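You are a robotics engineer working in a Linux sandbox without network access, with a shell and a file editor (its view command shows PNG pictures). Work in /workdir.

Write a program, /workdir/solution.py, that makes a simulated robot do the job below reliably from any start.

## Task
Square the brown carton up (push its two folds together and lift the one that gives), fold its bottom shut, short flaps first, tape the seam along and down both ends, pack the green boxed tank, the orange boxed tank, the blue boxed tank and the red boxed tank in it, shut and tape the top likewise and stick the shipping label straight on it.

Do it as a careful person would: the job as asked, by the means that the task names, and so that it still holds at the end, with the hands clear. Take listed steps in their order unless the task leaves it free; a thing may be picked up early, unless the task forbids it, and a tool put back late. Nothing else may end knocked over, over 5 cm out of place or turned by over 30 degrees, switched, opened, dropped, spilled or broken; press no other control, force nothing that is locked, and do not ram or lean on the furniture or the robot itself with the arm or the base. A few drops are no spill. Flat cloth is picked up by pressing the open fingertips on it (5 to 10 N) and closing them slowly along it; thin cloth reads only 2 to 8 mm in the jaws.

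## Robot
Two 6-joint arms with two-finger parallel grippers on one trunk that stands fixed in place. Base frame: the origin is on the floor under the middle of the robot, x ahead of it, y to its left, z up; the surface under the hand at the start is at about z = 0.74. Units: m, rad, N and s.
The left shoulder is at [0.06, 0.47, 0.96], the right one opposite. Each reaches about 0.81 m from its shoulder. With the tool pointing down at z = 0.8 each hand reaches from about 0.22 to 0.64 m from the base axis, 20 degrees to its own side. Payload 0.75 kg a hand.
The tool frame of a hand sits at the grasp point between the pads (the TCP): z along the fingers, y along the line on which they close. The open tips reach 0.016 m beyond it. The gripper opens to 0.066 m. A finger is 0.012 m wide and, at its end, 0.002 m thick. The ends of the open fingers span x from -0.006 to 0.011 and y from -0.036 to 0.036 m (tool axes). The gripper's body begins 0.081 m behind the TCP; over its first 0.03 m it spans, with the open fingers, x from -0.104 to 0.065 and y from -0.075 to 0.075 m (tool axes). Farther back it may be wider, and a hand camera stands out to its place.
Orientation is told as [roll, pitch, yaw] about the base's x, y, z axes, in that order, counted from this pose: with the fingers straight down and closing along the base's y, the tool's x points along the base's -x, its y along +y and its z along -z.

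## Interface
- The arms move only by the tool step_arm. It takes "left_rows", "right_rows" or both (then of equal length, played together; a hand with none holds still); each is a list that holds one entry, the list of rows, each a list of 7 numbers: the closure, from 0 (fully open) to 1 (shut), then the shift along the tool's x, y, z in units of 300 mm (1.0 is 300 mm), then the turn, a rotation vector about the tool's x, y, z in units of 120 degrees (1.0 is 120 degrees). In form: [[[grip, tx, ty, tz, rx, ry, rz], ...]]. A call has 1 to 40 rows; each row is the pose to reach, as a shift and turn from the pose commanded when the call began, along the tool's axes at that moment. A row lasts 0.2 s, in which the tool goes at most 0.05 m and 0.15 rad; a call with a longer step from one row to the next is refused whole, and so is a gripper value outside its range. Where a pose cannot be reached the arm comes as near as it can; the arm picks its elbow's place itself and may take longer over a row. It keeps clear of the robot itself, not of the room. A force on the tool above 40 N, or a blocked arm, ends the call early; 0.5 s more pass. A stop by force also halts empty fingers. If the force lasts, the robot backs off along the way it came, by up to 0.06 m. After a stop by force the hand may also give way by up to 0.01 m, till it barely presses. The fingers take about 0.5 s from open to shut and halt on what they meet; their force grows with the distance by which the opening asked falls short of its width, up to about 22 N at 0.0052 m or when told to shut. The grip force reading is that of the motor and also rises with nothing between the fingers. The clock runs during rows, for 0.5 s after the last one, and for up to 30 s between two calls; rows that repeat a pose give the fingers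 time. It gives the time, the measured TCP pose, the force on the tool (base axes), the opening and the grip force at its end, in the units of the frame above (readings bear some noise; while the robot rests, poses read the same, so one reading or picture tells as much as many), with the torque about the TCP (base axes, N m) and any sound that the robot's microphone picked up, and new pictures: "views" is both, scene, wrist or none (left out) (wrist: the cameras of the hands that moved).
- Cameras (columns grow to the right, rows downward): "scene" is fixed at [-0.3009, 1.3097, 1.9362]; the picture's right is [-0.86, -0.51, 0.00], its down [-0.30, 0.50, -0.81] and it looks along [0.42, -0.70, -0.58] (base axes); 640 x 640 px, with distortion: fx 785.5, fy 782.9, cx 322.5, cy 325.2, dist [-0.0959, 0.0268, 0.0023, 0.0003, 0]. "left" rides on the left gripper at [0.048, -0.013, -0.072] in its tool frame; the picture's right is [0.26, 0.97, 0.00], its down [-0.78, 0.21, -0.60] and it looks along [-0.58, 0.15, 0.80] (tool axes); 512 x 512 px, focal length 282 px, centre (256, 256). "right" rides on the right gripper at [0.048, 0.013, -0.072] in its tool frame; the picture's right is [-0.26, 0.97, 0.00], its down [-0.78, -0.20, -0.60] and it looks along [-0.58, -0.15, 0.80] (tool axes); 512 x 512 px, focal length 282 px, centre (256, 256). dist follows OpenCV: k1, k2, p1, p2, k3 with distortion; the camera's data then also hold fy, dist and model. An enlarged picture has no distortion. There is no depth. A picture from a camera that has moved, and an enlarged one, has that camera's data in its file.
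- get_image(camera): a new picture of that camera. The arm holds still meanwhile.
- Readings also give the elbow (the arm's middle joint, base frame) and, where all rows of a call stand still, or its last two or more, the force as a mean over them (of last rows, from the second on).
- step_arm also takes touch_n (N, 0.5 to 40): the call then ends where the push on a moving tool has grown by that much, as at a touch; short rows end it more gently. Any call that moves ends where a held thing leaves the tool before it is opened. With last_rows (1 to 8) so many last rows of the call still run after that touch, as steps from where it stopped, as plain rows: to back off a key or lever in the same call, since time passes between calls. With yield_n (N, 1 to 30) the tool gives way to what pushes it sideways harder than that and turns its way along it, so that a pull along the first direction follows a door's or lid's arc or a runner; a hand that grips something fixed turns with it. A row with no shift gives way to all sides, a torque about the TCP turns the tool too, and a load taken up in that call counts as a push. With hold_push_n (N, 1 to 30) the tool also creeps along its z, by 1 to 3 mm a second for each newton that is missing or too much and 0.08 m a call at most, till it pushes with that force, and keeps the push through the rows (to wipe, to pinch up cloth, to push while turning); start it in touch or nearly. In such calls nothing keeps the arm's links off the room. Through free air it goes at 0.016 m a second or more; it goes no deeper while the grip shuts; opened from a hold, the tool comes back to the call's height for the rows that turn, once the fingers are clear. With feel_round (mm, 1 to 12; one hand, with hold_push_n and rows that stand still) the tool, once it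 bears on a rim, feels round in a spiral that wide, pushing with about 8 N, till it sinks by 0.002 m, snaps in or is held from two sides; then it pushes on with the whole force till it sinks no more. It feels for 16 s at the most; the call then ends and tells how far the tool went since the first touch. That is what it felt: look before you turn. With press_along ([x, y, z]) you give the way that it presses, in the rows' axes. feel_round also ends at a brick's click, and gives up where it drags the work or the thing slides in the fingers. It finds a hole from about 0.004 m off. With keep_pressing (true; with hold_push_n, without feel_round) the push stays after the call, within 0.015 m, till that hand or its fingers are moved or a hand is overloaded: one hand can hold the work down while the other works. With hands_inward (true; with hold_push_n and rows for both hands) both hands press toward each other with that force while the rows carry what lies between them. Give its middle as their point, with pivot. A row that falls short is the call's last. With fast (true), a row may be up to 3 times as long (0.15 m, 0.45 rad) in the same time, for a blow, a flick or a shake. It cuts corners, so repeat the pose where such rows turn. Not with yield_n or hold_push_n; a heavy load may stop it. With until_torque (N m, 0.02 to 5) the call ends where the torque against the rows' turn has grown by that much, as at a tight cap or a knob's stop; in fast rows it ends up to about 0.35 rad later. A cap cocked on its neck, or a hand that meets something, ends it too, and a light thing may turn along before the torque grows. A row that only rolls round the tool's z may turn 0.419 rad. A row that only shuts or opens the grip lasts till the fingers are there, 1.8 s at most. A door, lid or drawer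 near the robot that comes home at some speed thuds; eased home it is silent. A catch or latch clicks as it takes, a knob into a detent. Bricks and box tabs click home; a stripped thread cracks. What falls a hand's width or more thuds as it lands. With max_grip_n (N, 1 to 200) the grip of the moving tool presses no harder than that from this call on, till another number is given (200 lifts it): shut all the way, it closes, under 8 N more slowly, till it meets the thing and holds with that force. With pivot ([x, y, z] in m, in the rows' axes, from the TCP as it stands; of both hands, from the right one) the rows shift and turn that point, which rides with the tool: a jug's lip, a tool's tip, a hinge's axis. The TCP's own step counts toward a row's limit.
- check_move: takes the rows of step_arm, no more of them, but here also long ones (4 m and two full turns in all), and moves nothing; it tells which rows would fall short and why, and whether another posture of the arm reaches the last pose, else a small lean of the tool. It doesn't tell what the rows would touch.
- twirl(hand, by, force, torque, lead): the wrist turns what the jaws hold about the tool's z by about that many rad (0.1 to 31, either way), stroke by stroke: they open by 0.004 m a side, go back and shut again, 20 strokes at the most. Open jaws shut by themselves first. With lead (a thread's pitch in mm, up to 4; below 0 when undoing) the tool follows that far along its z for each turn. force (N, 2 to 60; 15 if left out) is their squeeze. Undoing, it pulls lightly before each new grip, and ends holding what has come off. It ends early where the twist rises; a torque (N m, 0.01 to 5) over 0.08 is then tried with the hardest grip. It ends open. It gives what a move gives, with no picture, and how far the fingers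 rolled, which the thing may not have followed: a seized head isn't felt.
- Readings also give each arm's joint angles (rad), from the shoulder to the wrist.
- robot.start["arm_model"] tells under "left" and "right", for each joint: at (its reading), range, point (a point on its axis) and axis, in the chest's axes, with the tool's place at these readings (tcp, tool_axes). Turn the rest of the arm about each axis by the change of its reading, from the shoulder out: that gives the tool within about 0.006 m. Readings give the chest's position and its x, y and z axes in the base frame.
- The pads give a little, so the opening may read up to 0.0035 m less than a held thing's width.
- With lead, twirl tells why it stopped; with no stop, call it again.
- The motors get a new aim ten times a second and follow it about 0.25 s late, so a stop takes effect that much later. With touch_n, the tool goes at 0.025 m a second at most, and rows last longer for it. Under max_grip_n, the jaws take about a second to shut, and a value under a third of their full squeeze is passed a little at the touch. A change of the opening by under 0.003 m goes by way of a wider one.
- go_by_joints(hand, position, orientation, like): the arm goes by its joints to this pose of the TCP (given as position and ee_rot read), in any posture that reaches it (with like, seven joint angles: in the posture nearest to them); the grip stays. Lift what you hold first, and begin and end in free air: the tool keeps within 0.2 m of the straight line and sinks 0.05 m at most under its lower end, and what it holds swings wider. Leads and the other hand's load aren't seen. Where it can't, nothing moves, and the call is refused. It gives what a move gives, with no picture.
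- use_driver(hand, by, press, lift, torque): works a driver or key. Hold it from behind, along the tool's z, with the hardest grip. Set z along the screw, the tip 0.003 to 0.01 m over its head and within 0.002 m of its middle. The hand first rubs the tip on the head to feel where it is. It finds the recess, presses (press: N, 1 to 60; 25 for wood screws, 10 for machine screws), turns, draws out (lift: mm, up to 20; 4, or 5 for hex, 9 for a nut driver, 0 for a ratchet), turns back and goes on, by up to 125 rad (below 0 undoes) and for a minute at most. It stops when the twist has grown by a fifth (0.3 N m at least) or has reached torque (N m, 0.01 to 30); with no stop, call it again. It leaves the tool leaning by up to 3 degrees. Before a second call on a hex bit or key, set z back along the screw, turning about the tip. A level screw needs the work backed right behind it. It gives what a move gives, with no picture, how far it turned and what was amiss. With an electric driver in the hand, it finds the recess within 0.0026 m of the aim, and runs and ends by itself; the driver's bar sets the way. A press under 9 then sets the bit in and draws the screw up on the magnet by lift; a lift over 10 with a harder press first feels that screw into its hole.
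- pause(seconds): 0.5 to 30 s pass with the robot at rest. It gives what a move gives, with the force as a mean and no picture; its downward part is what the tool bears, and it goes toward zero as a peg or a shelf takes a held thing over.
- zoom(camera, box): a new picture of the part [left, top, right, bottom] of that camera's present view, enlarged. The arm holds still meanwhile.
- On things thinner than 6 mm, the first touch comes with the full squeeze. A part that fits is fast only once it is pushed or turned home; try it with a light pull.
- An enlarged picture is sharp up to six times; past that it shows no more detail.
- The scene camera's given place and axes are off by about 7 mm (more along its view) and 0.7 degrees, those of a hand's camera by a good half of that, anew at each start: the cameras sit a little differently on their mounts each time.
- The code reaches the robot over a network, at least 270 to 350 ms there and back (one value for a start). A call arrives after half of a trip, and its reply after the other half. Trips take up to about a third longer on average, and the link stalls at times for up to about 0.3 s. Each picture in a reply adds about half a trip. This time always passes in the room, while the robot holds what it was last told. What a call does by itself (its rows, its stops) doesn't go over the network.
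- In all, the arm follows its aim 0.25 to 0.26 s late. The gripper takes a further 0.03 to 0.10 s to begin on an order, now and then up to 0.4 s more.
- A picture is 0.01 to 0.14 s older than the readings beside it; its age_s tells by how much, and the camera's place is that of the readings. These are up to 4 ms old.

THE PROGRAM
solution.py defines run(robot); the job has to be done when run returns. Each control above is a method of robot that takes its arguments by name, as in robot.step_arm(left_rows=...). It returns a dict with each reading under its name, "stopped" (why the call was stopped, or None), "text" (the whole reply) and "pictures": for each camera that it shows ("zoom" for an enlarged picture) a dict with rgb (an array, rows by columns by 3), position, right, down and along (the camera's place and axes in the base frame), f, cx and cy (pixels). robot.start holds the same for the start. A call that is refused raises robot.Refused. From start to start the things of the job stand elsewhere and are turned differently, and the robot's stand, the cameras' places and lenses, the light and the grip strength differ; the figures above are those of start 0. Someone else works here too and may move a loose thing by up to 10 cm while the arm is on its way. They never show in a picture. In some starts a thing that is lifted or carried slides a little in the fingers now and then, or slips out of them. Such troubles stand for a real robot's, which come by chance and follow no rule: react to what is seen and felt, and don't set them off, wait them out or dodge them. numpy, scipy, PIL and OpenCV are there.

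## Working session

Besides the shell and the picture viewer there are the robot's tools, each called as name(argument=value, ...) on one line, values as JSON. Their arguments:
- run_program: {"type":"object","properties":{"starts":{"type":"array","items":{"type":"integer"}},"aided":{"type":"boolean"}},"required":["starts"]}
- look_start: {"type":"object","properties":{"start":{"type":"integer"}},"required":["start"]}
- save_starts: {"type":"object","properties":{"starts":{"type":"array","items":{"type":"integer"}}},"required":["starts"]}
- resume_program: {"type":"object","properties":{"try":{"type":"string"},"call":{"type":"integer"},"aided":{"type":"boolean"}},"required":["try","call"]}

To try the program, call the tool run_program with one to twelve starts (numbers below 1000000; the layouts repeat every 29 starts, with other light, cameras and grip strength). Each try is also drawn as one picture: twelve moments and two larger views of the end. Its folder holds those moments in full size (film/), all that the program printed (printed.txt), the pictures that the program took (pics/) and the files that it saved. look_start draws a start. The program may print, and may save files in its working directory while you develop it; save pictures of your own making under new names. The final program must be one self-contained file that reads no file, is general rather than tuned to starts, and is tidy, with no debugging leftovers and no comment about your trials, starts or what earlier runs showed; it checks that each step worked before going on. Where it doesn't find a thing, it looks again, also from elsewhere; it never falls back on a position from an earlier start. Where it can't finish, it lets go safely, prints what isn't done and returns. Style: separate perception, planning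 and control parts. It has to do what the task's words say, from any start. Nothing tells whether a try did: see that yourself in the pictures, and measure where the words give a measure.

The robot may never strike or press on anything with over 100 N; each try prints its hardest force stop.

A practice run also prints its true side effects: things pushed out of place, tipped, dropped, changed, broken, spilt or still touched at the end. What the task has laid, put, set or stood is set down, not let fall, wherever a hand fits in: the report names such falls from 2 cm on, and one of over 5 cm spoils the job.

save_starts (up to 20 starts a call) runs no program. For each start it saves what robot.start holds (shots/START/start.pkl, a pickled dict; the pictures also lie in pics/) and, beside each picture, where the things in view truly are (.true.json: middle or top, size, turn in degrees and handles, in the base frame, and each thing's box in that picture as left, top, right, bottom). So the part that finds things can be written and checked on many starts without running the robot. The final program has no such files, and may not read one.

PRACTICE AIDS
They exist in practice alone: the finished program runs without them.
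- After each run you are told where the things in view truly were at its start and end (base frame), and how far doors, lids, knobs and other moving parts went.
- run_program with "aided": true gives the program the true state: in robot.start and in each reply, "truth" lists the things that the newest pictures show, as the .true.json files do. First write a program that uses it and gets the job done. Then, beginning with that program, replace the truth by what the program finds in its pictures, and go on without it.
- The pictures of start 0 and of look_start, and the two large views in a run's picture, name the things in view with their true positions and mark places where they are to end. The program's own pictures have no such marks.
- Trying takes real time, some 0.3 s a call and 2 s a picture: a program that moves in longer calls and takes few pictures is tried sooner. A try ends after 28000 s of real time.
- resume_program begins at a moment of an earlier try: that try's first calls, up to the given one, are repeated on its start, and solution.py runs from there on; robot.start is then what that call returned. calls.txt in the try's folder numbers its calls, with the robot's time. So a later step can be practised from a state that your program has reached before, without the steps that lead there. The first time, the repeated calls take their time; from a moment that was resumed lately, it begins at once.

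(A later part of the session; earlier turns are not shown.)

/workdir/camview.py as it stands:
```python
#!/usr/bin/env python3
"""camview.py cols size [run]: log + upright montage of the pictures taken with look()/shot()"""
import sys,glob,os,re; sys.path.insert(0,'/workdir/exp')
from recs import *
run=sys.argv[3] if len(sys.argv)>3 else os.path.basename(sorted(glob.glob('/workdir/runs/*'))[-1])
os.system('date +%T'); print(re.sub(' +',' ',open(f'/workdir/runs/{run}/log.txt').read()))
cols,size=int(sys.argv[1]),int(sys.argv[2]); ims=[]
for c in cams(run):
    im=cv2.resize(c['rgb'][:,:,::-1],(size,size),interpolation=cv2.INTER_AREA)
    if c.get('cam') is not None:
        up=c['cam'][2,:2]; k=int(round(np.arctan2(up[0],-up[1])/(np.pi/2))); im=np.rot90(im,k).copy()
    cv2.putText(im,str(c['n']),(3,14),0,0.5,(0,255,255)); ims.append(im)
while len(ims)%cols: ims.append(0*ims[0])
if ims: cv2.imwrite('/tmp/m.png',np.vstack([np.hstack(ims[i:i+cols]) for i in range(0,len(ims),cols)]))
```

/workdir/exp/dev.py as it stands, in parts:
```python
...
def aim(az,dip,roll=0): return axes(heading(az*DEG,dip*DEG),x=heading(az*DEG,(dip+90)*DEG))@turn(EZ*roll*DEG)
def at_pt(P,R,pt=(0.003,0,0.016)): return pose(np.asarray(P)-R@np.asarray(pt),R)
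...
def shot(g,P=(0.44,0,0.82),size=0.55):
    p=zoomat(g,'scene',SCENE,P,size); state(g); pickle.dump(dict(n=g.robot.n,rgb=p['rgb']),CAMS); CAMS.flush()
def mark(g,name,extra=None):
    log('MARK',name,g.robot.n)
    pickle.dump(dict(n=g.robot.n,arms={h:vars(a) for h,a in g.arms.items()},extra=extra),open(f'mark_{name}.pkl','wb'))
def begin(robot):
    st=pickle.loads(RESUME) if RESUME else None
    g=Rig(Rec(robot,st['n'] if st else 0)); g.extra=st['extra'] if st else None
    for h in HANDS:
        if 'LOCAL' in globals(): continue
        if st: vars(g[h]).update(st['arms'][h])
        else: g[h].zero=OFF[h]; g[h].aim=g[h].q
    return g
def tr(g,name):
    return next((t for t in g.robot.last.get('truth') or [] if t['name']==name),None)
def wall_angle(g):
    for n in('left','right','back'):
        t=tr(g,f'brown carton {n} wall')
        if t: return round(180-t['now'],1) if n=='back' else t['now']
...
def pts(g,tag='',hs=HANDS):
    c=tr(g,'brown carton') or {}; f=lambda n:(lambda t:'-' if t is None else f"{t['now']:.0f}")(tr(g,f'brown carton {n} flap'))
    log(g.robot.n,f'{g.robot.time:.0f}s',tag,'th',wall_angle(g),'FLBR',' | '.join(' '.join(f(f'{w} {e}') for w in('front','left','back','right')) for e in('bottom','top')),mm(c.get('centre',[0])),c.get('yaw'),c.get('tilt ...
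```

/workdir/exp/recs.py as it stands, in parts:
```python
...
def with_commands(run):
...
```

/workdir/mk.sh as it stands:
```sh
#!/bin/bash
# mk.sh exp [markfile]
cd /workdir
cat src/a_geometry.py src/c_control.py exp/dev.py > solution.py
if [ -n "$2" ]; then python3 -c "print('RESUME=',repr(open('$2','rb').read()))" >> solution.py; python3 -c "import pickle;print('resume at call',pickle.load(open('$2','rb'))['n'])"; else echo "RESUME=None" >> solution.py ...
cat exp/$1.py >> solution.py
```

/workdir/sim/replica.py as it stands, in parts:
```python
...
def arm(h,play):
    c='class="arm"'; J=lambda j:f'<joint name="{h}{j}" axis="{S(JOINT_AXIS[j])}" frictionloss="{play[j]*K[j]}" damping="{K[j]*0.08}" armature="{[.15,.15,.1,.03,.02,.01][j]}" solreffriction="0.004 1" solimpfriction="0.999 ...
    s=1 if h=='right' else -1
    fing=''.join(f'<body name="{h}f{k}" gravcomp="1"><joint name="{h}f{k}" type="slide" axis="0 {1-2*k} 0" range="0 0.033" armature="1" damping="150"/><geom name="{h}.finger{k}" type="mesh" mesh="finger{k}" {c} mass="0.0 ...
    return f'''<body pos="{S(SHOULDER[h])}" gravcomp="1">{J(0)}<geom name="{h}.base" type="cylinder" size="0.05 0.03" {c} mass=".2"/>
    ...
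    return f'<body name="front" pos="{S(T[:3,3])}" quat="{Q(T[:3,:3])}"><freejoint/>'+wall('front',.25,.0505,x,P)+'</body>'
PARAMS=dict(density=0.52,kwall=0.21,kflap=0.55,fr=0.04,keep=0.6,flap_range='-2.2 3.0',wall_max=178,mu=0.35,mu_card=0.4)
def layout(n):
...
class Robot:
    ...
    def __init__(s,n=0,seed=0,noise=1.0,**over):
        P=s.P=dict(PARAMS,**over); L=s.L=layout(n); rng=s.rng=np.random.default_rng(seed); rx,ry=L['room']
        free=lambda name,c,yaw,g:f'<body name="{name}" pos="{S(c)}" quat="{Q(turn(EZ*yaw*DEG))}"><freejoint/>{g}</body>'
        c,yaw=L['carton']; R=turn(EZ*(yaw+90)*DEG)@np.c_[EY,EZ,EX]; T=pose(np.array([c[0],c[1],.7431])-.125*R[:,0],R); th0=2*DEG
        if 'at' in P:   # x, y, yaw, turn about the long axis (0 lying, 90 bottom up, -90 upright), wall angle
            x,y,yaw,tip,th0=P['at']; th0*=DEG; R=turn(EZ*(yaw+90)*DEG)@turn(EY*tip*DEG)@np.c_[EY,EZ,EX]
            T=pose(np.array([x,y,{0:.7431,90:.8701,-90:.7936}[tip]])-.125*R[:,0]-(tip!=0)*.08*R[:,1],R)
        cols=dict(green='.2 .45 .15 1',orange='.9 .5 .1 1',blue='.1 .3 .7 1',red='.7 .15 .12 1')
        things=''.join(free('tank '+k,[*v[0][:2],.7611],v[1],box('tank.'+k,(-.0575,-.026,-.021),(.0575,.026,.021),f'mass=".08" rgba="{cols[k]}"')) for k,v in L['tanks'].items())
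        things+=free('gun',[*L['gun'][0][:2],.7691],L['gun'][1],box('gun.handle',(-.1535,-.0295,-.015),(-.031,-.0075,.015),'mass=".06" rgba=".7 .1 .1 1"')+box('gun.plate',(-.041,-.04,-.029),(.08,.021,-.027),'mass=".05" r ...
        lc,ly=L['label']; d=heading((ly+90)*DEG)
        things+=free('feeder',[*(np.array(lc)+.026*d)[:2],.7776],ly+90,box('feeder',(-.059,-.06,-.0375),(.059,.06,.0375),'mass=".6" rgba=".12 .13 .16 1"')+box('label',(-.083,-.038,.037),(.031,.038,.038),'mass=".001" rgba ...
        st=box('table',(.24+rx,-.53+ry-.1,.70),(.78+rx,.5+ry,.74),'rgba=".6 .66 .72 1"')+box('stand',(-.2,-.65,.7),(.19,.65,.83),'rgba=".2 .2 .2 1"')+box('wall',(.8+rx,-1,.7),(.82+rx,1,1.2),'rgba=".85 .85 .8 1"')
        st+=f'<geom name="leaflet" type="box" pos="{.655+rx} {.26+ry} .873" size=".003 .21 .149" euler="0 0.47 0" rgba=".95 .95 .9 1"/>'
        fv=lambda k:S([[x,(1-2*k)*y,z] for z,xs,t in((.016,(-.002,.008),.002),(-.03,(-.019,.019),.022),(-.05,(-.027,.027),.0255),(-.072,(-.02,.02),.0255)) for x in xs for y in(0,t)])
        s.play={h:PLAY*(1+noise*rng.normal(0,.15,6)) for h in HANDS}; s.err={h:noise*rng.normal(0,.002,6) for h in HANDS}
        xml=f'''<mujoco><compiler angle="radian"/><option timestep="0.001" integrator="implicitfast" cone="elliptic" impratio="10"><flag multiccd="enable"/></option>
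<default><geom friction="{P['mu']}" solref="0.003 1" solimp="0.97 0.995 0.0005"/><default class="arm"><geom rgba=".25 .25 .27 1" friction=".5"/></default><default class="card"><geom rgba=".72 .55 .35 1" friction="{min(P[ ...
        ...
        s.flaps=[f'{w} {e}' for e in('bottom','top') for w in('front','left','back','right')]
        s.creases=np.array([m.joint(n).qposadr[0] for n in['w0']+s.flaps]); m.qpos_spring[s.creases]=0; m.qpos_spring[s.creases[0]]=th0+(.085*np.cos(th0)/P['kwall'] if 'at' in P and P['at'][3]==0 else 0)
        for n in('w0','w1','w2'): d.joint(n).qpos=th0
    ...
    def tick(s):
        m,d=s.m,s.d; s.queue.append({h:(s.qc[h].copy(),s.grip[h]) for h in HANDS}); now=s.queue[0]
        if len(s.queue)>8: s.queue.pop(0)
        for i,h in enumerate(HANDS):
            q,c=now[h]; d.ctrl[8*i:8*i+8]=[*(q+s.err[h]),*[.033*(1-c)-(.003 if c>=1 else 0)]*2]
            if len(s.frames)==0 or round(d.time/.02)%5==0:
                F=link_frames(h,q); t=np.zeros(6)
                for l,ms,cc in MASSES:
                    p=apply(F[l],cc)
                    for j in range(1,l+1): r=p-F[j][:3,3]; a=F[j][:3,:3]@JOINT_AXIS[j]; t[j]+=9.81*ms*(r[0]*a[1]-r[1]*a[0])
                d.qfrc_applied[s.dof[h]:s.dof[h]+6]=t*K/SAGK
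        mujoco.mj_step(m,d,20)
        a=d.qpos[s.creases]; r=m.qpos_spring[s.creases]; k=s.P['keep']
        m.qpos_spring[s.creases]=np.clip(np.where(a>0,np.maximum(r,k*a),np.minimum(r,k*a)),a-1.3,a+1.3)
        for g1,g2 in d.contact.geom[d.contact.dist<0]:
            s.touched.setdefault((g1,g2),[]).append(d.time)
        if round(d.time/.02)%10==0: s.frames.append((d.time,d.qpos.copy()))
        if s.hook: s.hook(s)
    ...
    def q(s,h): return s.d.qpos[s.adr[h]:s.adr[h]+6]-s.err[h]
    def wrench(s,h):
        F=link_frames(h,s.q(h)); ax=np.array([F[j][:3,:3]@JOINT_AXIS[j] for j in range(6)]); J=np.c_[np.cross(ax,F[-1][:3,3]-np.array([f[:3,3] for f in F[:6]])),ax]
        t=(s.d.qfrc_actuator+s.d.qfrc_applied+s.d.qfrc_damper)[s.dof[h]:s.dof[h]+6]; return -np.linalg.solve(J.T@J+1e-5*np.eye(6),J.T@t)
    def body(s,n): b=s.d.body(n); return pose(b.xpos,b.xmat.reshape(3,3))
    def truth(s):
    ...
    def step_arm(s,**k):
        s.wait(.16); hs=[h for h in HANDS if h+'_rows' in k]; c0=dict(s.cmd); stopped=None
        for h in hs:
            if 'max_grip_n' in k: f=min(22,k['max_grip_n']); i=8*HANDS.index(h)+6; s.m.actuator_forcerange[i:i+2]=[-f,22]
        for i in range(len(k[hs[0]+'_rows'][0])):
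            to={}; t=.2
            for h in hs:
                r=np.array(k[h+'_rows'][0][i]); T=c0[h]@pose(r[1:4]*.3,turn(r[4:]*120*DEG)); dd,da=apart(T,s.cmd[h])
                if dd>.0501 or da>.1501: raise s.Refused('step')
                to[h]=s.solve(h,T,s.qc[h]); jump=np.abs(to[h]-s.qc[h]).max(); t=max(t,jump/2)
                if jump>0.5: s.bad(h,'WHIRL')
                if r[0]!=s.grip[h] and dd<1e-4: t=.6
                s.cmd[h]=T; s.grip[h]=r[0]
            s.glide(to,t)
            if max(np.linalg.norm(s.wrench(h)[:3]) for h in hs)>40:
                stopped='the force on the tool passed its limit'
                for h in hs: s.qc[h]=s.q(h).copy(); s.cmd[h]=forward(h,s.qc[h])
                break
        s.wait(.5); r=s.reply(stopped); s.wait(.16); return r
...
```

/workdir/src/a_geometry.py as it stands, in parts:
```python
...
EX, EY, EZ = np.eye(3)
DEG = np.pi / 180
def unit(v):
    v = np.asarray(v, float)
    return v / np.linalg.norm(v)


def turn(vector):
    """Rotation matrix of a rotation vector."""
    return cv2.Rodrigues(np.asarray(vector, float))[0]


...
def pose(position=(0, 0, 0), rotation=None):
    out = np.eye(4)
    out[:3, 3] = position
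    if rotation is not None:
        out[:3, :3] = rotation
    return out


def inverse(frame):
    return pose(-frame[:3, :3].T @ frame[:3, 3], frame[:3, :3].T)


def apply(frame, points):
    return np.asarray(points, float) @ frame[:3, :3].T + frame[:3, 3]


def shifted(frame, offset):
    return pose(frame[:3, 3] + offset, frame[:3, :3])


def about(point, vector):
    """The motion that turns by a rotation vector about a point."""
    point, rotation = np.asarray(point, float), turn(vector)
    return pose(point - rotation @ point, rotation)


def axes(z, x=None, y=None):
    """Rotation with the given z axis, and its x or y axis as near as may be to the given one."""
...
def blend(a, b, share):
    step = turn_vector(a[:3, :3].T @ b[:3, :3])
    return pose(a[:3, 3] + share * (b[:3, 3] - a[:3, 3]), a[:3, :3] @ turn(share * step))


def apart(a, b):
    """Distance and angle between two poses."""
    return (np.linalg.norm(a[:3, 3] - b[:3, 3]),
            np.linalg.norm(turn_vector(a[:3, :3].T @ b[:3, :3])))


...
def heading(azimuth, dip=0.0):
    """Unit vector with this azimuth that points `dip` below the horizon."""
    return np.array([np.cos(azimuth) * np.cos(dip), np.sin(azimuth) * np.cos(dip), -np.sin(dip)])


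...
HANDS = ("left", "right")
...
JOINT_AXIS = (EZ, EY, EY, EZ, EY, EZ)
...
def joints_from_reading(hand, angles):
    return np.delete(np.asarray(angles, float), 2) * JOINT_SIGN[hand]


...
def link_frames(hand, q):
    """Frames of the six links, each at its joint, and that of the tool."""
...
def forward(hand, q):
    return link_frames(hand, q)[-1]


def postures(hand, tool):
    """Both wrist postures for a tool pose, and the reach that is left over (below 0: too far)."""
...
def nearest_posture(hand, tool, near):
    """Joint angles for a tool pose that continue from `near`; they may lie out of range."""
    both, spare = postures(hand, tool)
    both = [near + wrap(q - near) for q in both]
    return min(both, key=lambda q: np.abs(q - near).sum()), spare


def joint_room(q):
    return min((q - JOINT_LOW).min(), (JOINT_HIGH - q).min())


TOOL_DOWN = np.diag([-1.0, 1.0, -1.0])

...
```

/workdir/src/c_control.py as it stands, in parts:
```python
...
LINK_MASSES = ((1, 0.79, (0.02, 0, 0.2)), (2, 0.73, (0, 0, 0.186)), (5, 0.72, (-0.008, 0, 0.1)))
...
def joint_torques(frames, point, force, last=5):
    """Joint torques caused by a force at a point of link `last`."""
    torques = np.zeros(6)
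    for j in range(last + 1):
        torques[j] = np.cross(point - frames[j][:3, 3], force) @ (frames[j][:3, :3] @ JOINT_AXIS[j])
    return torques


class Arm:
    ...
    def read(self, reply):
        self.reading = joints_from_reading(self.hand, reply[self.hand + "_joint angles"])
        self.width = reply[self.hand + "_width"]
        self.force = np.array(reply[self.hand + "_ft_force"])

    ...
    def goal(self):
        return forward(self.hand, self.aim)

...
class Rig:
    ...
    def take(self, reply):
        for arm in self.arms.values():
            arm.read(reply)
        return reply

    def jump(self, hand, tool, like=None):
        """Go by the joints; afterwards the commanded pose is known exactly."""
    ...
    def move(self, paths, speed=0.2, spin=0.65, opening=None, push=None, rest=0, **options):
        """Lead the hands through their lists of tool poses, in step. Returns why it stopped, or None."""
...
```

run_program(starts=[0], aided=true)

```text
start 0: the program ran to its end; ended at 74 s after 33 calls; force stops 1, the hardest at 40 N; side effects: none; picture: runs/028_start0/film.png
truly, at the start (base frame, m): brown carton middle [0.44, 0.07, 0.742], turned -90.0 degrees; boxed tank middle [0.35, 0.275, 0.761], turned 3.0 degrees; brown carton inside top [0.395, 0.07, 0.823], turned -90.0 degrees; boxed tank middle [0.32, 0.394, 0.761], turned 75.0 degrees; boxed tank middle [0.482, 0.33, 0.761], turned 173.0 degrees; boxed tank middle [0.459, 0.461, 0.761], turned 29.0 degrees; shipping label middle [0.555, -0.45, 0.815], turned -90.0 degrees; brown carton back bottom flap middle [0.349, -0.09, 0.751], turned to 0.0 degrees (shut 90.0, open 0.0); brown carton front bottom flap middle [0.349, 0.07, 0.742], turned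 to 0.0 degrees (shut 90.0, open 0.0); brown carton left bottom flap middle [0.353, 0.115, 0.748], turned to 0.0 degrees (shut 90.0, open 0.0); brown carton back wall middle [0.44, -0.09, 0.751], turned to 178.0 degrees (shut 90.0, open 0.0); brown carton left wall middle [0.44, 0.115, 0.748], turned to 2.0 degrees (shut 90.0, open 0.0); brown carton back top flap middle [0.531, -0.09, 0.751], turned to 0.0 degrees (shut 90.0, open 0.0); brown carton front top flap middle [0.531, 0.07, 0.742], turned to 0.0 degrees (shut 90.0, open 0.0); brown carton left top flap middle [0.527, 0.115, 0.748], turned to 0.0 degrees (shut 90.0, open 0.0); spray mask middle [0.375, 0.62, 0.754], turned -89.0 degrees
truly, at the end (base frame, m): brown carton middle [0.463, 0.103, 0.742], turned -89.0 degrees; boxed tank middle [0.34, 0.293, 0.761], turned 13.0 degrees; brown carton inside top [0.419, 0.102, 0.823], turned -89.0 degrees; boxed tank middle [0.32, 0.394, 0.761], turned 75.0 degrees; boxed tank middle [0.482, 0.33, 0.761], turned 173.0 degrees; boxed tank middle [0.459, 0.461, 0.761], turned 29.0 degrees; shipping label middle [0.555, -0.45, 0.815], turned -90.0 degrees; brown carton left wall middle [0.462, 0.148, 0.748], turned to 2.0 degrees (shut 90.0, open 0.0); brown carton right wall middle [0.468, -0.102, 0.745], turned to 2.0 degrees (shut 90.0, open 0.0); red tape gun middle [0.458, -0.318, 0.769], turned 1.0 degrees; brown carton left bottom flap middle [0.375, 0.146, 0.749], turned to -0.1 degrees (shut 90.0, open 0.0); brown carton right bottom flap middle [0.381, -0.104, 0.745], turned to 0.1 degrees (shut 90.0, open 0.0); brown carton right top flap middle [0.555, -0.1, 0.745], turned to -0.0 degrees (shut 90.0, open 0.0); brown carton left top flap middle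 [0.549, 0.15, 0.749], turned to -0.4 degrees (shut 90.0, open 0.0); brown carton back wall middle [0.467, -0.057, 0.751], turned to 178.0 degrees (shut 90.0, open 0.0); brown carton back bottom flap middle [0.376, -0.059, 0.751], turned to 0.0 degrees (shut 90.0, open 0.0)
truly, parts that move: brown carton back bottom flap turns from 90 (shut) to 0 (open) degrees: 0 at the start, 0 to 0 on the way, 0 at the end; brown carton front bottom flap turns from 90 (shut) to 0 (open) degrees: 0 at the start, 0 to 0.5 on the way, 0.5 at the end; brown carton left bottom flap turns from 90 (shut) to 0 (open) degrees: 0 at the start, -0.2 to 0 on the way, -0.1 at the end; brown carton back wall turns from 90 (shut) to 0 (open) degrees: 178 at the start, 171.7 to 178 on the way, 178 at the end; brown carton left wall turns from 90 (shut) to 0 (open) degrees: 2 at the start, 2 to 8.3 on the way, 2 at the end; brown carton back top flap turns from 90 (shut) to 0 (open) degrees: 0 at the start, 0 to 0 on the way, 0 at the end; brown carton front top flap turns from 90 (shut) to 0 (open) degrees: 0 at the start, 0 to 0.8 on the way, 0.2 at the end; brown carton left top flap turns from 90 (shut) to 0 (open) degrees: 0 at the start, -0.4 to 0 on the way, -0.4 at the end
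```

```bash
cd /workdir && ./camview.py 3 400
```

```text
00:24:23
5 in th 2.0 z 0.742 0 [438 212 742] F[-11. 7. 17.] [ 441 -216 742] F[-6. -6. 3.]
7 up th 2.0 z 0.745 2 [441 211 743] F[-6. 15. 14.] [ 443 -215 754] F[ 3. -12. -4.]
8 20 th 8.2 z 0.742 0 [444 210 742] F[-14. 25. 18.] [ 451 -215 761] F[ -6. -25. 3.]
["left joints allow a turn about the tool's z of: [4.712, -1.222]", "right joints allow a turn about the tool's z of: [4.189, -1.745]"]
9 after th 8.3 z 0.742 0 [445 210 742] F[-13. 25. 19.] [ 452 -214 761] F[ -5. -24. 4.]
10 away th 2.0 z 0.742 0 [425 240 773] F[ 4. -2. -3.] [ 429 -234 801] F[-0. 0. -4.]
15 in th 2.0 z 0.742 0 [441 184 751] F[-4. 4. 12.] [ 439 -206 743] F[-6. -7. 3.]
17 up th 2.0 z 0.745 2 [441 183 751] F[-5. 13. 14.] [ 440 -205 754] F[ 3. -12. -4.]
18 20 th 2.0 z 0.747 2 [443 183 751] F[-15. 25. 21.] [ 447 -205 761] F[ -8. -26. 2.]
["left joints allow a turn about the tool's z of: [0.175, -5.934]", "right joints allow a turn about the tool's z of: [4.189, -1.92]"]
 STOP 19 stopped in row 4 (left hand): the force on the tool passed its limit at 40 N (the readings are from after the 
19 25 th 5.5 z 0.744 1 [443 184 751] F[-2. 2. 3.] [ 450 -206 760] F[ 3. -0. 0.]
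20 after th 2.0 z 0.742 0 [443 183 751] F[-2. 2. 1.] [ 450 -206 759] F[ 2. 0. -0.]
21 away th 2.0 z 0.742 0 [440 196 784] F[ 2. -1. -3.] [ 445 -215 791] F[-2. 0. -3.]
26 in th 2.0 z 0.742 0 [447 227 743] F[-10. 5. 15.] [ 449 -200 742] F[-6. -7. 6.]
28 up th 2.0 z 0.746 2 [449 226 742] F[-4. 13. 14.] [ 450 -199 755] F[ 1. -11. -3.]
29 20 th 2.0 z 0.748 3 [452 228 742] F[-2. 13. 12.] [ 460 -196 763] F[ -8. -24. 1.]
["right joints allow a turn about the tool's z of: [4.363, -1.745]", 'stops so far: 1, the hardest at 40 N']
30 25 th 3.8 z 0.746 2 [454 233 742] F[-3. 16. 16.] [ 467 -192 760] F[ -9. -28. 3.]
 STOP 31 stopped in row 7 (right hand): the arm was blocked (hand on something outside); the commanded pose is now the 
31 30 th 7.2 z 0.742 0 [456 238 743] F[-2. 1. 2.] [ 473 -190 759] F[ 2. -0. -0.]
32 after th 7.1 z 0.742 0 [457 237 743] F[-0. 1. 0.] [ 473 -190 759] F[ 1. 0. -1.]
33 away th 2.0 z 0.742 0 [452 248 775] F[ 3. -2. -4.] [ 467 -199 790] F[-0. -1. -4.]
```

```bash
cd /workdir && cat > exp/fitsync.py <<'E'
import sys; sys.path.insert(0,'exp')
from recs import *
import glob,os
D=[]
for run in sorted(glob.glob('runs/*')):
    try: it=list(with_commands(os.path.basename(run)))
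    except Exception as e: continue
    for d,cmd,moved in it:
        for h in moved:
            if cmd[h] is None or h+'_wrist_torque' not in d: continue
            q=joints_from_reading(h,d[h+'_joint angles']); qc,sp=nearest_posture(h,cmd[h],q)
            if sp<0.01 or abs(q[4])<.3 or np.abs(qc-q).max()>.3: continue
            F=link_frames(h,q); ax=np.array([F[j][:3,:3]@JOINT_AXIS[j] for j in range(6)])
            t=joint_torques(F,F[-1][:3,3],np.array(d[h+'_ft_force']))+ax@d[h+'_wrist_torque']
            own=sum(joint_torques(F, apply(F[l], c), -9.81*m*EZ, l) for l,m,c in LINK_MASSES)
            D.append((int(run[5:8]),h,q,qc-q,t,own))
for h in HANDS:
  S=[d for d in D if d[1]==h]; dq=np.array([d[3] for d in S]); T=np.array([d[4] for d in S]); O=np.array([d[5] for d in S]); R=np.zeros_like(dq)
  for j in range(6):
    A=np.c_[-T[:,j],-O[:,j],np.ones(len(T))]; x=least_squares(lambda x:A@x-dq[:,j],np.zeros(3),loss='cauchy',f_scale=.003).x; R[:,j]=A@x-dq[:,j]
    print(h,j,len(S),'K',round(1/x[0],1),'sag',round(x[1],4),'c',round(x[2],4),'res',np.percentile(abs(R[:,j]),[50,90]).round(4))
  print(np.percentile([apart(forward(h,d[2]),forward(h,d[2]+r))[0]*1000 for d,r in zip(S,R)],[50,75,90]))
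E
python3 exp/fitsync.py
```

```text
left 0 171 K 80.9 sag -0.0029 c -0.0001 res [0.003  0.0085]
left 1 171 K 300.0 sag 0.0002 c -0.0079 res [0.0024 0.0139]
left 2 171 K 217.5 sag 0.0013 c -0.0046 res [0.0022 0.0083]
left 3 171 K 85.3 sag 0.006 c -0.0016 res [0.0026 0.0085]
left 4 171 K 262.0 sag -0.0027 c -0.001 res [0.003  0.0102]
left 5 171 K 20.3 sag 0.0339 c -0.0022 res [0.0027 0.01  ]
[2.59   6.0457 9.6126]
right 0 227 K 80.4 sag -0.0009 c -0.0009 res [0.0035 0.0104]
right 1 227 K 130.2 sag 0.0013 c -0.0077 res [0.0059 0.016 ]
right 2 227 K 215.4 sag -0.0012 c -0.0117 res [0.0024 0.007 ]
right 3 227 K 72.8 sag 0.0106 c 0.0022 res [0.0031 0.0104]
right 4 227 K 7963.6 sag 0.0132 c -0.001 res [0.0026 0.0106]
right 5 227 K 35.6 sag 0.0192 c -0.0011 res [0.0033 0.0091]
[4.6172 7.3173 9.7854]
```

```bash
cd /workdir && python3 - <<'E'
s=open('sim/replica.py').read()
s=s.replace('friction="1.0 0.002 0.0001"','friction="0.75 0.002 0.0001"')
s=s.replace("kwall=0.21,kflap=0.55,fr=0.04,keep=0.6","kwall=0.35,kflap=0.9,fr=0.16,keep=0.6,give=0.54")
s=s.replace("m.qpos_spring[s.creases]=np.clip(np.where(a>0,np.maximum(r,k*a),np.minimum(r,k*a)),a-1.3,a+1.3)","m.qpos_spring[s.creases]=np.clip(r,k*(a-s.P['give']),np.maximum(k*(a+s.P['give']),a+.3))")
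s=s.replace("th0+(.085*np.cos(th0)/P['kwall'] if","th0+((.085*np.cos(th0)-.05)/P['kwall'] if")
s=s.replace("""            to={}; t=.2
""","""            to={}; t=.2
            if k.get('hands_inward'):
                u=unit(s.cmd['left'][:3,3]-s.cmd['right'][:3,3])
                for h,v in(('left',-u),('right',u)): e=v*.0004*(k['hold_push_n']+3+s.wrench(h)[:3]@v); c0[h]=shifted(c0[h],e); s.cmd[h]=shifted(s.cmd[h],e)
""")
s=s.replace('cone="elliptic" impratio="10"','cone="elliptic" impratio="10" noslip_iterations="3"')
open('sim/replica.py','w').write(s)
E
cat > exp/stand.py <<'E'
TABLE=.74; LONG=.25; SHORT=.16
def diagonal(th):
    c=np.array([LONG+SHORT*np.cos(th*DEG),SHORT*np.sin(th*DEG)]); return np.linalg.norm(c),np.arctan2(c[1],c[0])/DEG
def pop(g,M):
    u=M[:3,1]; pl=[.008,0,.016]
    L=lambda y,z: M@at_pt([0,y,z],aim(-90,72,180),pl); R=lambda y,z,d=80: M@at_pt([0,y,z],aim(90,d,0),[-.002,0,.016])
    g.jump('left',L(.135,.79)); g.jump('right',R(-.297,.79))
    g.move({'left':L(.135,.75),'right':R(-.297,.752)}); g.move({'left':L(.135,.7405),'right':R(-.297,.7425)},speed=.02)
    yl=apply(inverse(M)@g['left'].tool,pl)[1]; yb=yl-.253
    g.move({'right':R(yl-.411,.7425)},speed=.03)
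    g.move({h:g[h].goal for h in HANDS},push={'left':-8*u,'right':8*u})
    g.move({'right':R(yl-.411,.76)},speed=.03); pts(g,'up')
    still=[[[0,0,0,0,0,0,0]]*14]
    for f in(26,7): g.take(g.robot.step_arm(left_rows=still,right_rows=still,hold_push_n=f,hands_inward=True)); pts(g,f)
    arc=lambda a,dy=0:R(yb+dy-.163*np.cos(a*DEG)-.003*np.sin(a*DEG),.736+.161*np.sin(a*DEG),76)
    last=8
    for th,f in((25,5),(75,2)):
        g.move({'right':[arc(a) for a in np.linspace(last,th,6)[1:]],'left':[g['left'].goal]*5},speed=.06,push={'right':f*u,'left':-f*u}); pts(g,th); last=th
    g.move({'right':[arc(a,-.004) for a in np.linspace(70,20,6)]+[arc(20,-.02)],'left':[g['left'].goal]*7},speed=.08,push={'right':0*u,'left':0*u}); pts(g,'rest')
    g.move({'left':shifted(g['left'].goal,.06*EZ+.01*u),'right':shifted(g['right'].goal,.04*EZ)}); pts(g,'free')
def cradle(hand,th,tilt,dip,gap,middle,back=0):
    """tool pose (carton frame) whose jaws cradle this hand's fold"""
    s=1 if hand=='left' else -1; span,ga=diagonal(th)
    up,low=(th-ga+tilt,ga-tilt) if s>0 else (ga-tilt,th-ga+tilt)
    a,b=np.tan(min(89,up+dip)*DEG),np.tan(max(0,low-dip)*DEG); depth=gap/(a+b)
    corner=np.array(middle)+s*(span/2+.003+back)*np.array([0,np.cos(tilt*DEG),-np.sin(tilt*DEG)])
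    R=aim(-90*s,dip,90*s); n=R[:,1]*np.sign(R[2,1])
    return at_pt(corner+depth*R[:,2]+n*(gap/2-depth*b),R)
def stand_up(g,M,over=130):
    u=M[:3,1]
    def lying(th): d,ga=diagonal(th); return np.array([0,.130-d/2*np.cos(ga*DEG),.742+d/2*np.sin(ga*DEG)])
    def both(th,tilt,dips,gaps,mid,back=0): return {h:M@cradle(h,th,tilt,dips[i],gaps[i],mid,back) for i,h in enumerate(HANDS)}
    W=(.066,.066); K0=both(25,diagonal(25)[1],(58,70),W,lying(25),.006)
    for h in HANDS: g.jump(h,shifted(K0[h],.045*EZ))
    K0['left'][2,3]-=.0025
    g.move({h:shifted(K0[h],.01*EZ) for h in HANDS}); g.move(K0,speed=.02); pts(g,'K0')
    K1=both(32,diagonal(32)[1],(58,70),W,lying(32)); K1['left'][2,3]-=.0015
    g.move(K1,speed=.04,push={'left':-4*u,'right':4*u}); pts(g,'K1')
    mid=lambda th:[0,-.08,.748+LONG*np.sin(diagonal(th)[1]*DEG)]
    for th,dips,gaps,f in((55,(50,50),(.066,.06),3),(80,(25,25),(.05,.04),3),(95,(0,0),(.04,.04),3)):
        g.move(both(th,0,dips,gaps,mid(th)),speed=.08,spin=.4,opening=dict(zip(HANDS,gaps)),push={'left':-f*u,'right':f*u}); pts(g,th)
    K=both(95,0,(0,0),gaps,[0,-.08,.95]); P=apply(M,[0,-.08,.95])
    g.move({h:[about(P,u*a*DEG)@K[h] for a in(0,30,60,90)] for h in HANDS},speed=.1,spin=.5); pts(g,'rolled')
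    S=lambda th,gap=.04,back=0:{h:shifted(about(P,u*90*DEG)@T,-.083*EZ) for h,T in both(th,0,(0,0),(gap,gap),[0,-.08,.95],back).items()}
    g.move(S(95),speed=.06); pts(g,'down')
    return S
def frame(g): c=tr(g,'brown carton'); return pose([*c['centre'][:2],0],turn(EZ*(c['yaw']+90)*DEG))
E
cat exp/stand.py > exp/s1.py; cat >> exp/s1.py <<'E'
def run(robot):
    g=begin(robot); M=frame(g)
    if wall_angle(g)<5: pop(g,M)
    shot(g); M=frame(g); mark(g,'rest')
    S=stand_up(g,M); shot(g); mark(g,'stood',dict(M=M))
E
./mk.sh s1; ./loc.py 0 t=30:58:12 v=0,15,0.9
```

```text
7 11s up th 1.8 FLBR -0 0 0 -0 | 0 -0 -0 0 [441 78 746] -90 2 l[439 210 741] F[-4 10 10] r[ 441 -214 758] F[ 0 -10 -7]
 STOP 8 the force on the tool passed its limit
8 13s 26 th 1.8 FLBR 1 -1 0 0 | -0 0 1 -1 [444 77 742] -89 0 l[440 210 742] F[ 2 -1 10] r[ 448 -215 759] F[1 0 7]
9 17s 7 th 1.8 FLBR 1 -1 0 0 | -1 0 1 -0 [444 77 742] -89 0 l[440 209 742] F[-15 10 14] r[ 443 -205 754] F[-14 -9 6]
10 18s 25 th 1.8 FLBR 1 -1 -0 0 | 0 0 0 0 [445 76 741] -90 0 l[440 209 742] F[-13 7 14] r[ 443 -205 784] F[ 0 -1 -7]
11 22s 75 th 1.8 FLBR 1 -1 -0 0 | -0 0 0 0 [445 76 742] -90 0 l[440 210 742] F[-12 3 13] r[ 452 -103 865] F[-18 -15 0]
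12 25s rest th 1.8 FLBR 0 -1 -0 0 | -0 0 0 0 [445 76 742] -90 0 l[440 210 742] F[-10 1 13] r[ 445 -244 772] F[14 8 -5]
13 26s free th 1.8 FLBR 0 -1 -0 0 | -0 0 0 0 [445 76 742] -90 0 l[446 232 794] F[ 8 -4 -5] r[ 450 -244 811] F[ 0 0 -7]
 [445 76 742] y-90 t0|Bb -0.1|Bt 0.1|backw 178.2|Fb 0.5|Ft -0.2|Lb -1.2|Lt 0.2|leftw 1.8|Rb 0.1|Rt 0.0|rightw 1.8|red tape gun [ 459 -324 769] y-1 t0|shipping label [ 555 -450 815] y-90 t0
MARK rest 14
18 33s K0 th 1.8 FLBR 0 -1 -0 0 | -0 0 0 0 [445 76 742] -90 0 l[446 185 758] F[-16 10 21] r[ 444 -158 800] F[1 0 7]
19 34s K1 th 1.8 FLBR 0 -1 -0 0 | 0 -0 0 0 [443 70 741] -89 0 l[439 169 759] F[-4 3 -6] r[ 439 -131 818] F[ 0 -1 -7]
20 36s 55 th 1.8 FLBR 0 -1 -0 0 | -0 0 0 0 [443 67 742] -89 0 l[439 145 854] F[-2 2 -6] r[ 440 -147 841] F[14 7 -5]
21 38s 80 th 1.8 FLBR 0 -1 -0 0 | -0 0 0 0 [443 67 742] -89 0 l[439 130 889] F[ 3 -2 7] r[ 438 -137 870] F[1 1 8]
22 40s 95 th 1.8 FLBR 0 -1 -0 0 | -0 0 0 0 [443 67 742] -89 0 l[439 119 896] F[-12 5 9] r[ 438 -127 877] F[-12 -4 10]
23 45s rolled th 1.8 FLBR 0 -1 -0 0 | -0 0 0 0 [443 67 742] -89 0 l[450 118 951] F[-15 4 6] r[ 430 -127 950] F[10 3 -8]
24 47s down th 1.8 FLBR 0 -1 -0 0 | -0 0 0 0 [443 67 742] -89 0 l[449 118 867] F[-13 4 9] r[ 431 -126 868] F[-11 -4 10]
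 [443 67 742] y-89 t0|Bb -0.1|Bt 0.1|backw 178.2|Fb 0.2|Ft -0.2|Lb -1.1|Lt 0.3|leftw 1.8|Rb 0.0|Rt 0.0|rightw 1.8|red tape gun [ 459 -324 769] y-1 t0|shipping label [ 555 -450 815] y-90 t0
MARK stood 25
CONTACTS left.finger0~table@6.8-11.9 left.finger1~table@6.9-33.2 right~LIMIT5@34.9-43.0 left~LIMIT5@42.6-46.4
MOVED carton 4 gun 8
sim 47s wall 9s
```

View /tmp/m.png

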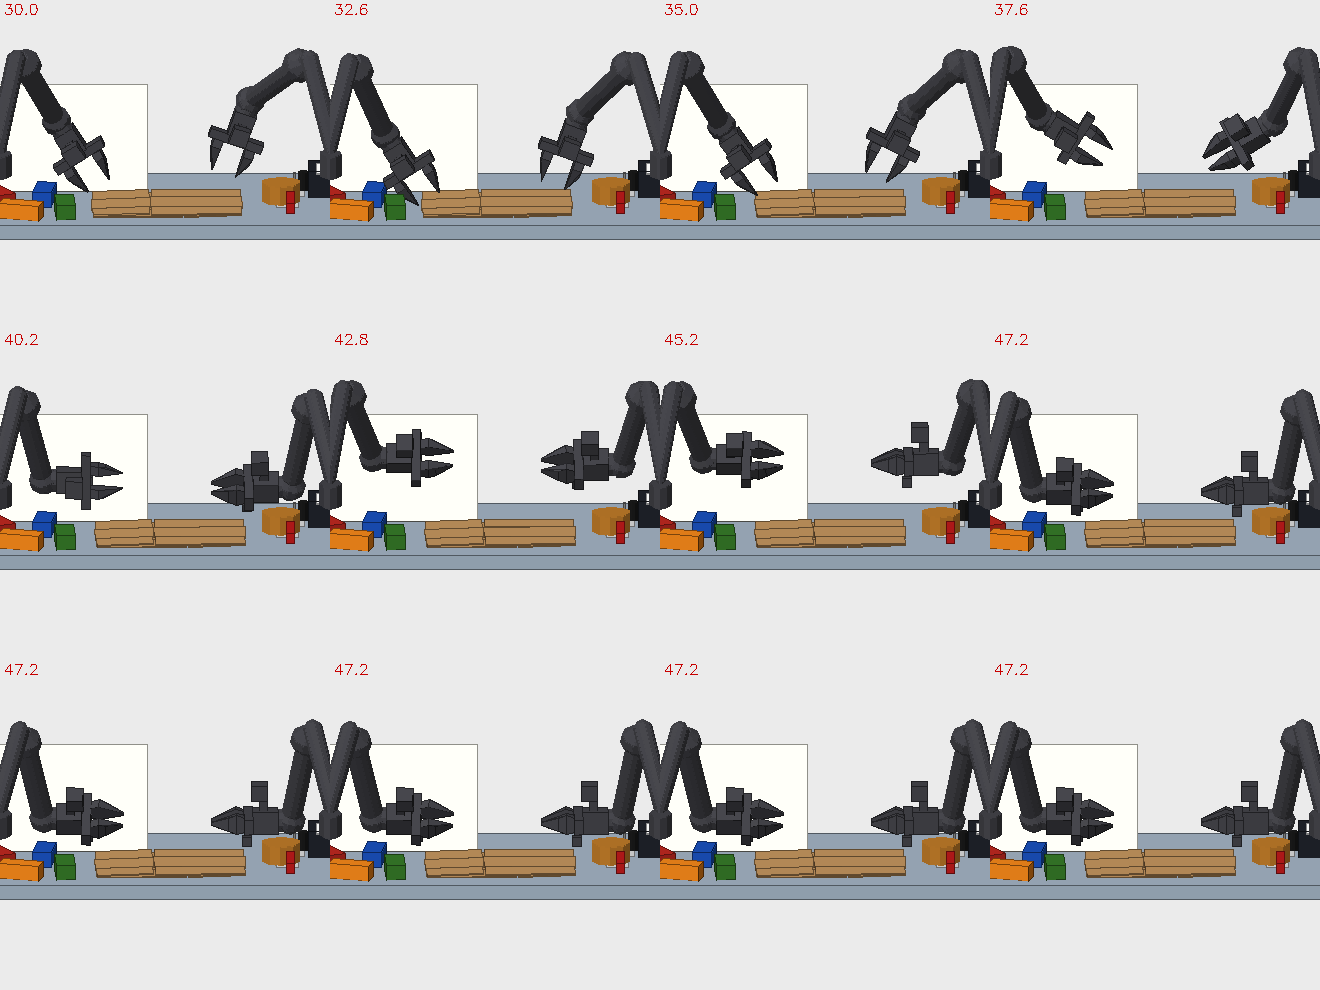

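```bash
cd /workdir && cat > exp/kin.py <<'E'
exec(open('/workdir/src/a_geometry.py').read()); exec(open('/workdir/src/c_control.py').read())
np.set_printoptions(precision=2,suppress=True,linewidth=200)
def aim(az,dip,roll=0): return axes(heading(az*DEG,dip*DEG),x=heading(az*DEG,(dip+90)*DEG))@turn(EZ*roll*DEG)
def at_pt(P,R,pt=(0.003,0,0.016)): return pose(np.asarray(P)-R@np.asarray(pt),R)
def show(h,P,az,dip,roll):
    b,sp=postures(h,at_pt(P,aim(az,dip,roll))); print(h[0],P,az,dip,roll,np.round(b[0]/DEG).astype(int),np.round(b[1][3:]/DEG).astype(int),'spare',round(sp,3))
E
python3 - <<'E'
exec(open('/workdir/exp/kin.py').read())
for h,s in(('left',1),('right',-1)):
    for P,dip,roll in(((.44,.2*s,.76),60,90*s),((.44,.15*s,.87),25,90*s),((.44,.13*s,.95),0,90*s),((.44,.13*s,.95),0,0),((.44,.13*s,.87),0,0),((.36,.13*s,.87),0,0)):
        show(h,P,-90*s,dip,roll)
E
```

```text
l (0.44, 0.2, 0.76) -90 60 90 [ -23   34  106  -48   38 -165] [132 -38  15] spare 0.195
l (0.44, 0.15, 0.87) -90 25 90 [ -18   30  109  -86   60 -136] [ 94 -60  44] spare 0.209
l (0.44, 0.13, 0.95) -90 0 90 [ -18   32  109 -104   79 -127] [ 76 -79  53] spare 0.209
l (0.44, 0.13, 0.95) -90 0 0 [ -18   32  109 -104   79  142] [ 76 -79 -38] spare 0.206
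l (0.44, 0.13, 0.87) -90 0 0 [ -18   44  106 -106   81  152] [ 74 -81 -28] spare 0.197
l (0.36, 0.13, 0.87) -90 0 0 [ -23   38  124 -112   83  163] [ 68 -83 -17] spare 0.27
r (0.44, -0.2, 0.76) 90 60 -90 [ 23  34 106  48  38 165] [-132  -38  -15] spare 0.195
r (0.44, -0.15, 0.87) 90 25 -90 [ 18  30 109  86  60 136] [-94 -60 -44] spare 0.209
r (0.44, -0.13, 0.95) 90 0 -90 [ 18  32 109 104  79 127] [-76 -79 -53] spare 0.209
r (0.44, -0.13, 0.95) 90 0 0 [  18   32  109  104   79 -142] [-76 -79  38] spare 0.206
r (0.44, -0.13, 0.87) 90 0 0 [  18   44  106  106   81 -152] [-74 -81  28] spare 0.197
r (0.36, -0.13, 0.87) 90 0 0 [  23   38  124  112   83 -163] [-68 -83  17] spare 0.27
```

```bash
cd /workdir && python3 - <<'E'
s=open('src/a_geometry.py').read()
s=s.replace('''TOOL_DOWN = np''','''def follow(hand, q, tools):
    """Joint angles along a path of tool poses from q on, and the least room (rad) that they leave."""
    trail, room = [], np.inf
    for a, b in zip(tools[:1] + tools, tools):
        count = int(max(np.divide(apart(a, b), (0.04, 0.2)))) + 1
        for k in range(count):
            after, spare = nearest_posture(hand, blend(a, b, (k + 1) / count), q)
            room = min(room, joint_room(after), 10 * (spare - 0.02), 0.9 - np.abs(after - q).max())
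            q = after
            trail.append(q)
    return trail, room


def best_posture(hand, tools):
    """The posture at the first pose from which the whole path is easiest, and the room it leaves."""
    return max(((q, follow(hand, q, tools)[1]) for q in postures(hand, tools[0])[0]), key=lambda pair: pair[1])


TOOL_DOWN = np''')
open('src/a_geometry.py','w').write(s)
s=open('exp/stand.py').read()
s=s.replace("for h in HANDS: g.jump(h,shifted(K0[h],.045*EZ))","for h in HANDS: g.jump(h,shifted(K0[h],.045*EZ),like=postures(h,K0[h])[0][1])")
open('exp/stand.py','w').write(s)
E
cat > exp/s1.py <<'E'
def run(robot):
    g=begin(robot); M=frame(g)
    if wall_angle(g)<5: pop(g,M)
    for h in HANDS: g.move({h:shifted(g[h].goal,[0,0,.95-g[h].goal[2,3]])})
    shot(g); M=frame(g); mark(g,'rest')
    S=stand_up(g,M); shot(g); mark(g,'stood',dict(M=M))
E
sed -i 's#^cat exp/$1.py#for f in ${1//,/ }; do cat exp/$f.py; done#' mk.sh; sed -i 's/p=zoomat(g,.scene.,SCENE,P,size); state(g);/p=zoomat(g,"scene",SCENE,P,size); pts(g,"shot",());/' exp/dev.py
./mk.sh stand,s1; ./loc.py 0 'at=(.44,.07,-90,0,25)' t=12:27:8 v=0,10,0.7 n=260
```

```text
 STOP 2 the force on the tool passed its limit
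3 3s shot th 24.7 FLBR 0 0 0 -0 | 0 -0 -0 0 [440 70 741] -90 0
MARK rest 3
7 11s K0 th 15.2 FLBR 0 0 0 -0 | 1 -0 -0 0 [440 72 741] -90 0 l[440 177 758] F[-19 11 21] r[ 441 -167 801] F[0 0 8]
8 12s K1 th 15.7 FLBR 0 0 0 -0 | 1 -0 -0 0 [438 64 741] -89 0 l[433 164 758] F[-4 2 -7] r[ 435 -138 818] F[ 0 -1 -7]
9 14s 55 th 17.6 FLBR 0 0 0 0 | -0 1 -0 0 [438 54 742] -89 0 l[434 139 854] F[-2 2 -6] r[ 435 -153 841] F[14 7 -5]
10 17s 80 th 17.6 FLBR 0 0 0 0 | -0 1 -0 0 [438 54 742] -89 0 l[434 124 889] F[ 3 -2 7] r[ 434 -142 873] F[1 1 8]
11 19s 95 th 17.6 FLBR 0 0 0 0 | -0 1 -0 0 [438 54 742] -89 0 l[434 113 896] F[-12 5 9] r[ 435 -133 879] F[-11 -4 10]
12 23s rolled th 17.6 FLBR 0 0 0 0 | -0 1 -0 0 [438 54 742] -89 0 l[443 112 950] F[-14 4 6] r[ 425 -133 950] F[10 3 -8]
13 25s down th 17.6 FLBR 0 0 0 0 | -0 1 -0 0 [438 54 742] -89 0 l[443 112 866] F[-13 4 9] r[ 426 -133 868] F[-11 -4 11]
14 26s shot th 17.6 FLBR 0 0 0 0 | -0 1 -0 0 [438 54 742] -89 0
MARK stood 14
CONTACTS left.finger1~table@10.1-11.5
MOVED carton 16
sim 26s wall 4s
```

View /tmp/m.png

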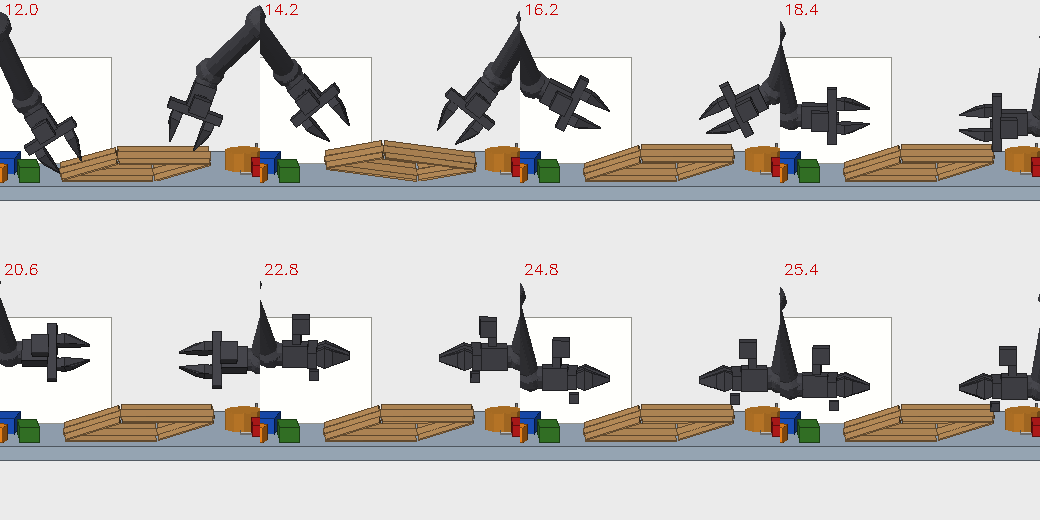

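```bash
cd /workdir && python3 - <<'E'
s=open('sim/replica.py').read()
a=s.index("    def wrench(s,h):"); b=s.index("    def body(s,n)")
s=s[:a]+'''    def wrench(s,h):
        mujoco.mj_rnePostConstraint(s.m,s.d); root=s.m.body(h+'tool').rootid[0]
        return np.r_[s.d.cfrc_ext[s.m.body_rootid==root,3:].sum(0),0,0,0]
'''+s[b:]
s=s.replace("k['hold_push_n']+3+","k['hold_push_n']+2+")
open('sim/replica.py','w').write(s)
s=open('exp/stand.py').read()
s=s.replace("    for h in HANDS: g.jump(h,shifted(K0","    K0['right']=shifted(K0['right'],-.016*u)\n    for h in HANDS: g.jump(h,shifted(K0")
open('exp/stand.py','w').write(s)
E
./mk.sh stand,s1; ./loc.py 0 t=38:52:8 v=0,10,0.7 n=260 | cut -c1-20,50-
```

```text
7 11s up th 1.8 FLBR8 746] -90 2 l[439 210 741] F[0 9 6] r[ 441 -214 758] F[ 0 -9 0]
8 15s 26 th 1.9 FLBR7 746] -88 2 l[441 209 743] F[-13 29 20] r[ 457 -215 754] F[ -2 -26 0]
9 18s 7 th 1.9 FLBR 8 747] -90 3 l[441 210 741] F[-4 11 13] r[ 445 -214 761] F[ 0 -10 0]
10 20s 25 th 1.9 FLB79 760] -90 8 l[441 210 741] F[-5 8 13] r[ 442 -209 801] F[ 0 -8 1]
11 23s 75 th 1.9 FLB 106 788] -87 22 l[451 231 741] F[-3 11 10] r[ 472 -166 893] F[ -3 -25 9]
12 26s rest th 1.7 F9 95 742] -92 0 l[451 231 741] F[ 0 8 14] r[ 440 -228 789] F[0 0 0]
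13 28s free th 1.8 F45 87 742] -90 0 l[441 221 799] F[0 0 0] r[ 441 -228 830] F[0 0 0]
16 31s shot th 1.8 F5 87 742] -90 0
MARK rest 16
20 39s K0 th 1.8 FLB87 742] -90 0 l[445 194 758] F[-5 4 14] r[ 445 -164 800] F[0 0 0]
21 41s K1 th 1.8 FLB81 742] -89 0 l[439 181 758] F[0 0 0] r[ 439 -120 819] F[0 0 0]
22 43s 55 th 1.8 FLB78 742] -89 0 l[440 156 854] F[0 0 0] r[ 440 -136 841] F[0 0 0]
23 45s 80 th 1.8 FLB78 742] -89 0 l[439 141 889] F[0 0 0] r[ 439 -125 873] F[0 0 0]
24 48s 95 th 1.8 FLB78 742] -89 0 l[439 130 896] F[0 0 0] r[ 440 -115 880] F[0 0 0]
25 52s rolled th 1.8[443 78 742] -89 0 l[448 129 950] F[0 0 0] r[ 429 -116 949] F[0 0 0]
26 54s down th 1.8 F43 78 742] -89 0 l[448 129 866] F[0 0 0] r[ 430 -115 868] F[0 0 0]
27 54s shot th 1.8 F43 78 742] -89 0
MARK stood 27
CONTACTS left.finger~table@6.9-40.2 left.finger0~tank.green@21.8-26.9
MOVED carton 9 green
sim 54s wall 9s
```

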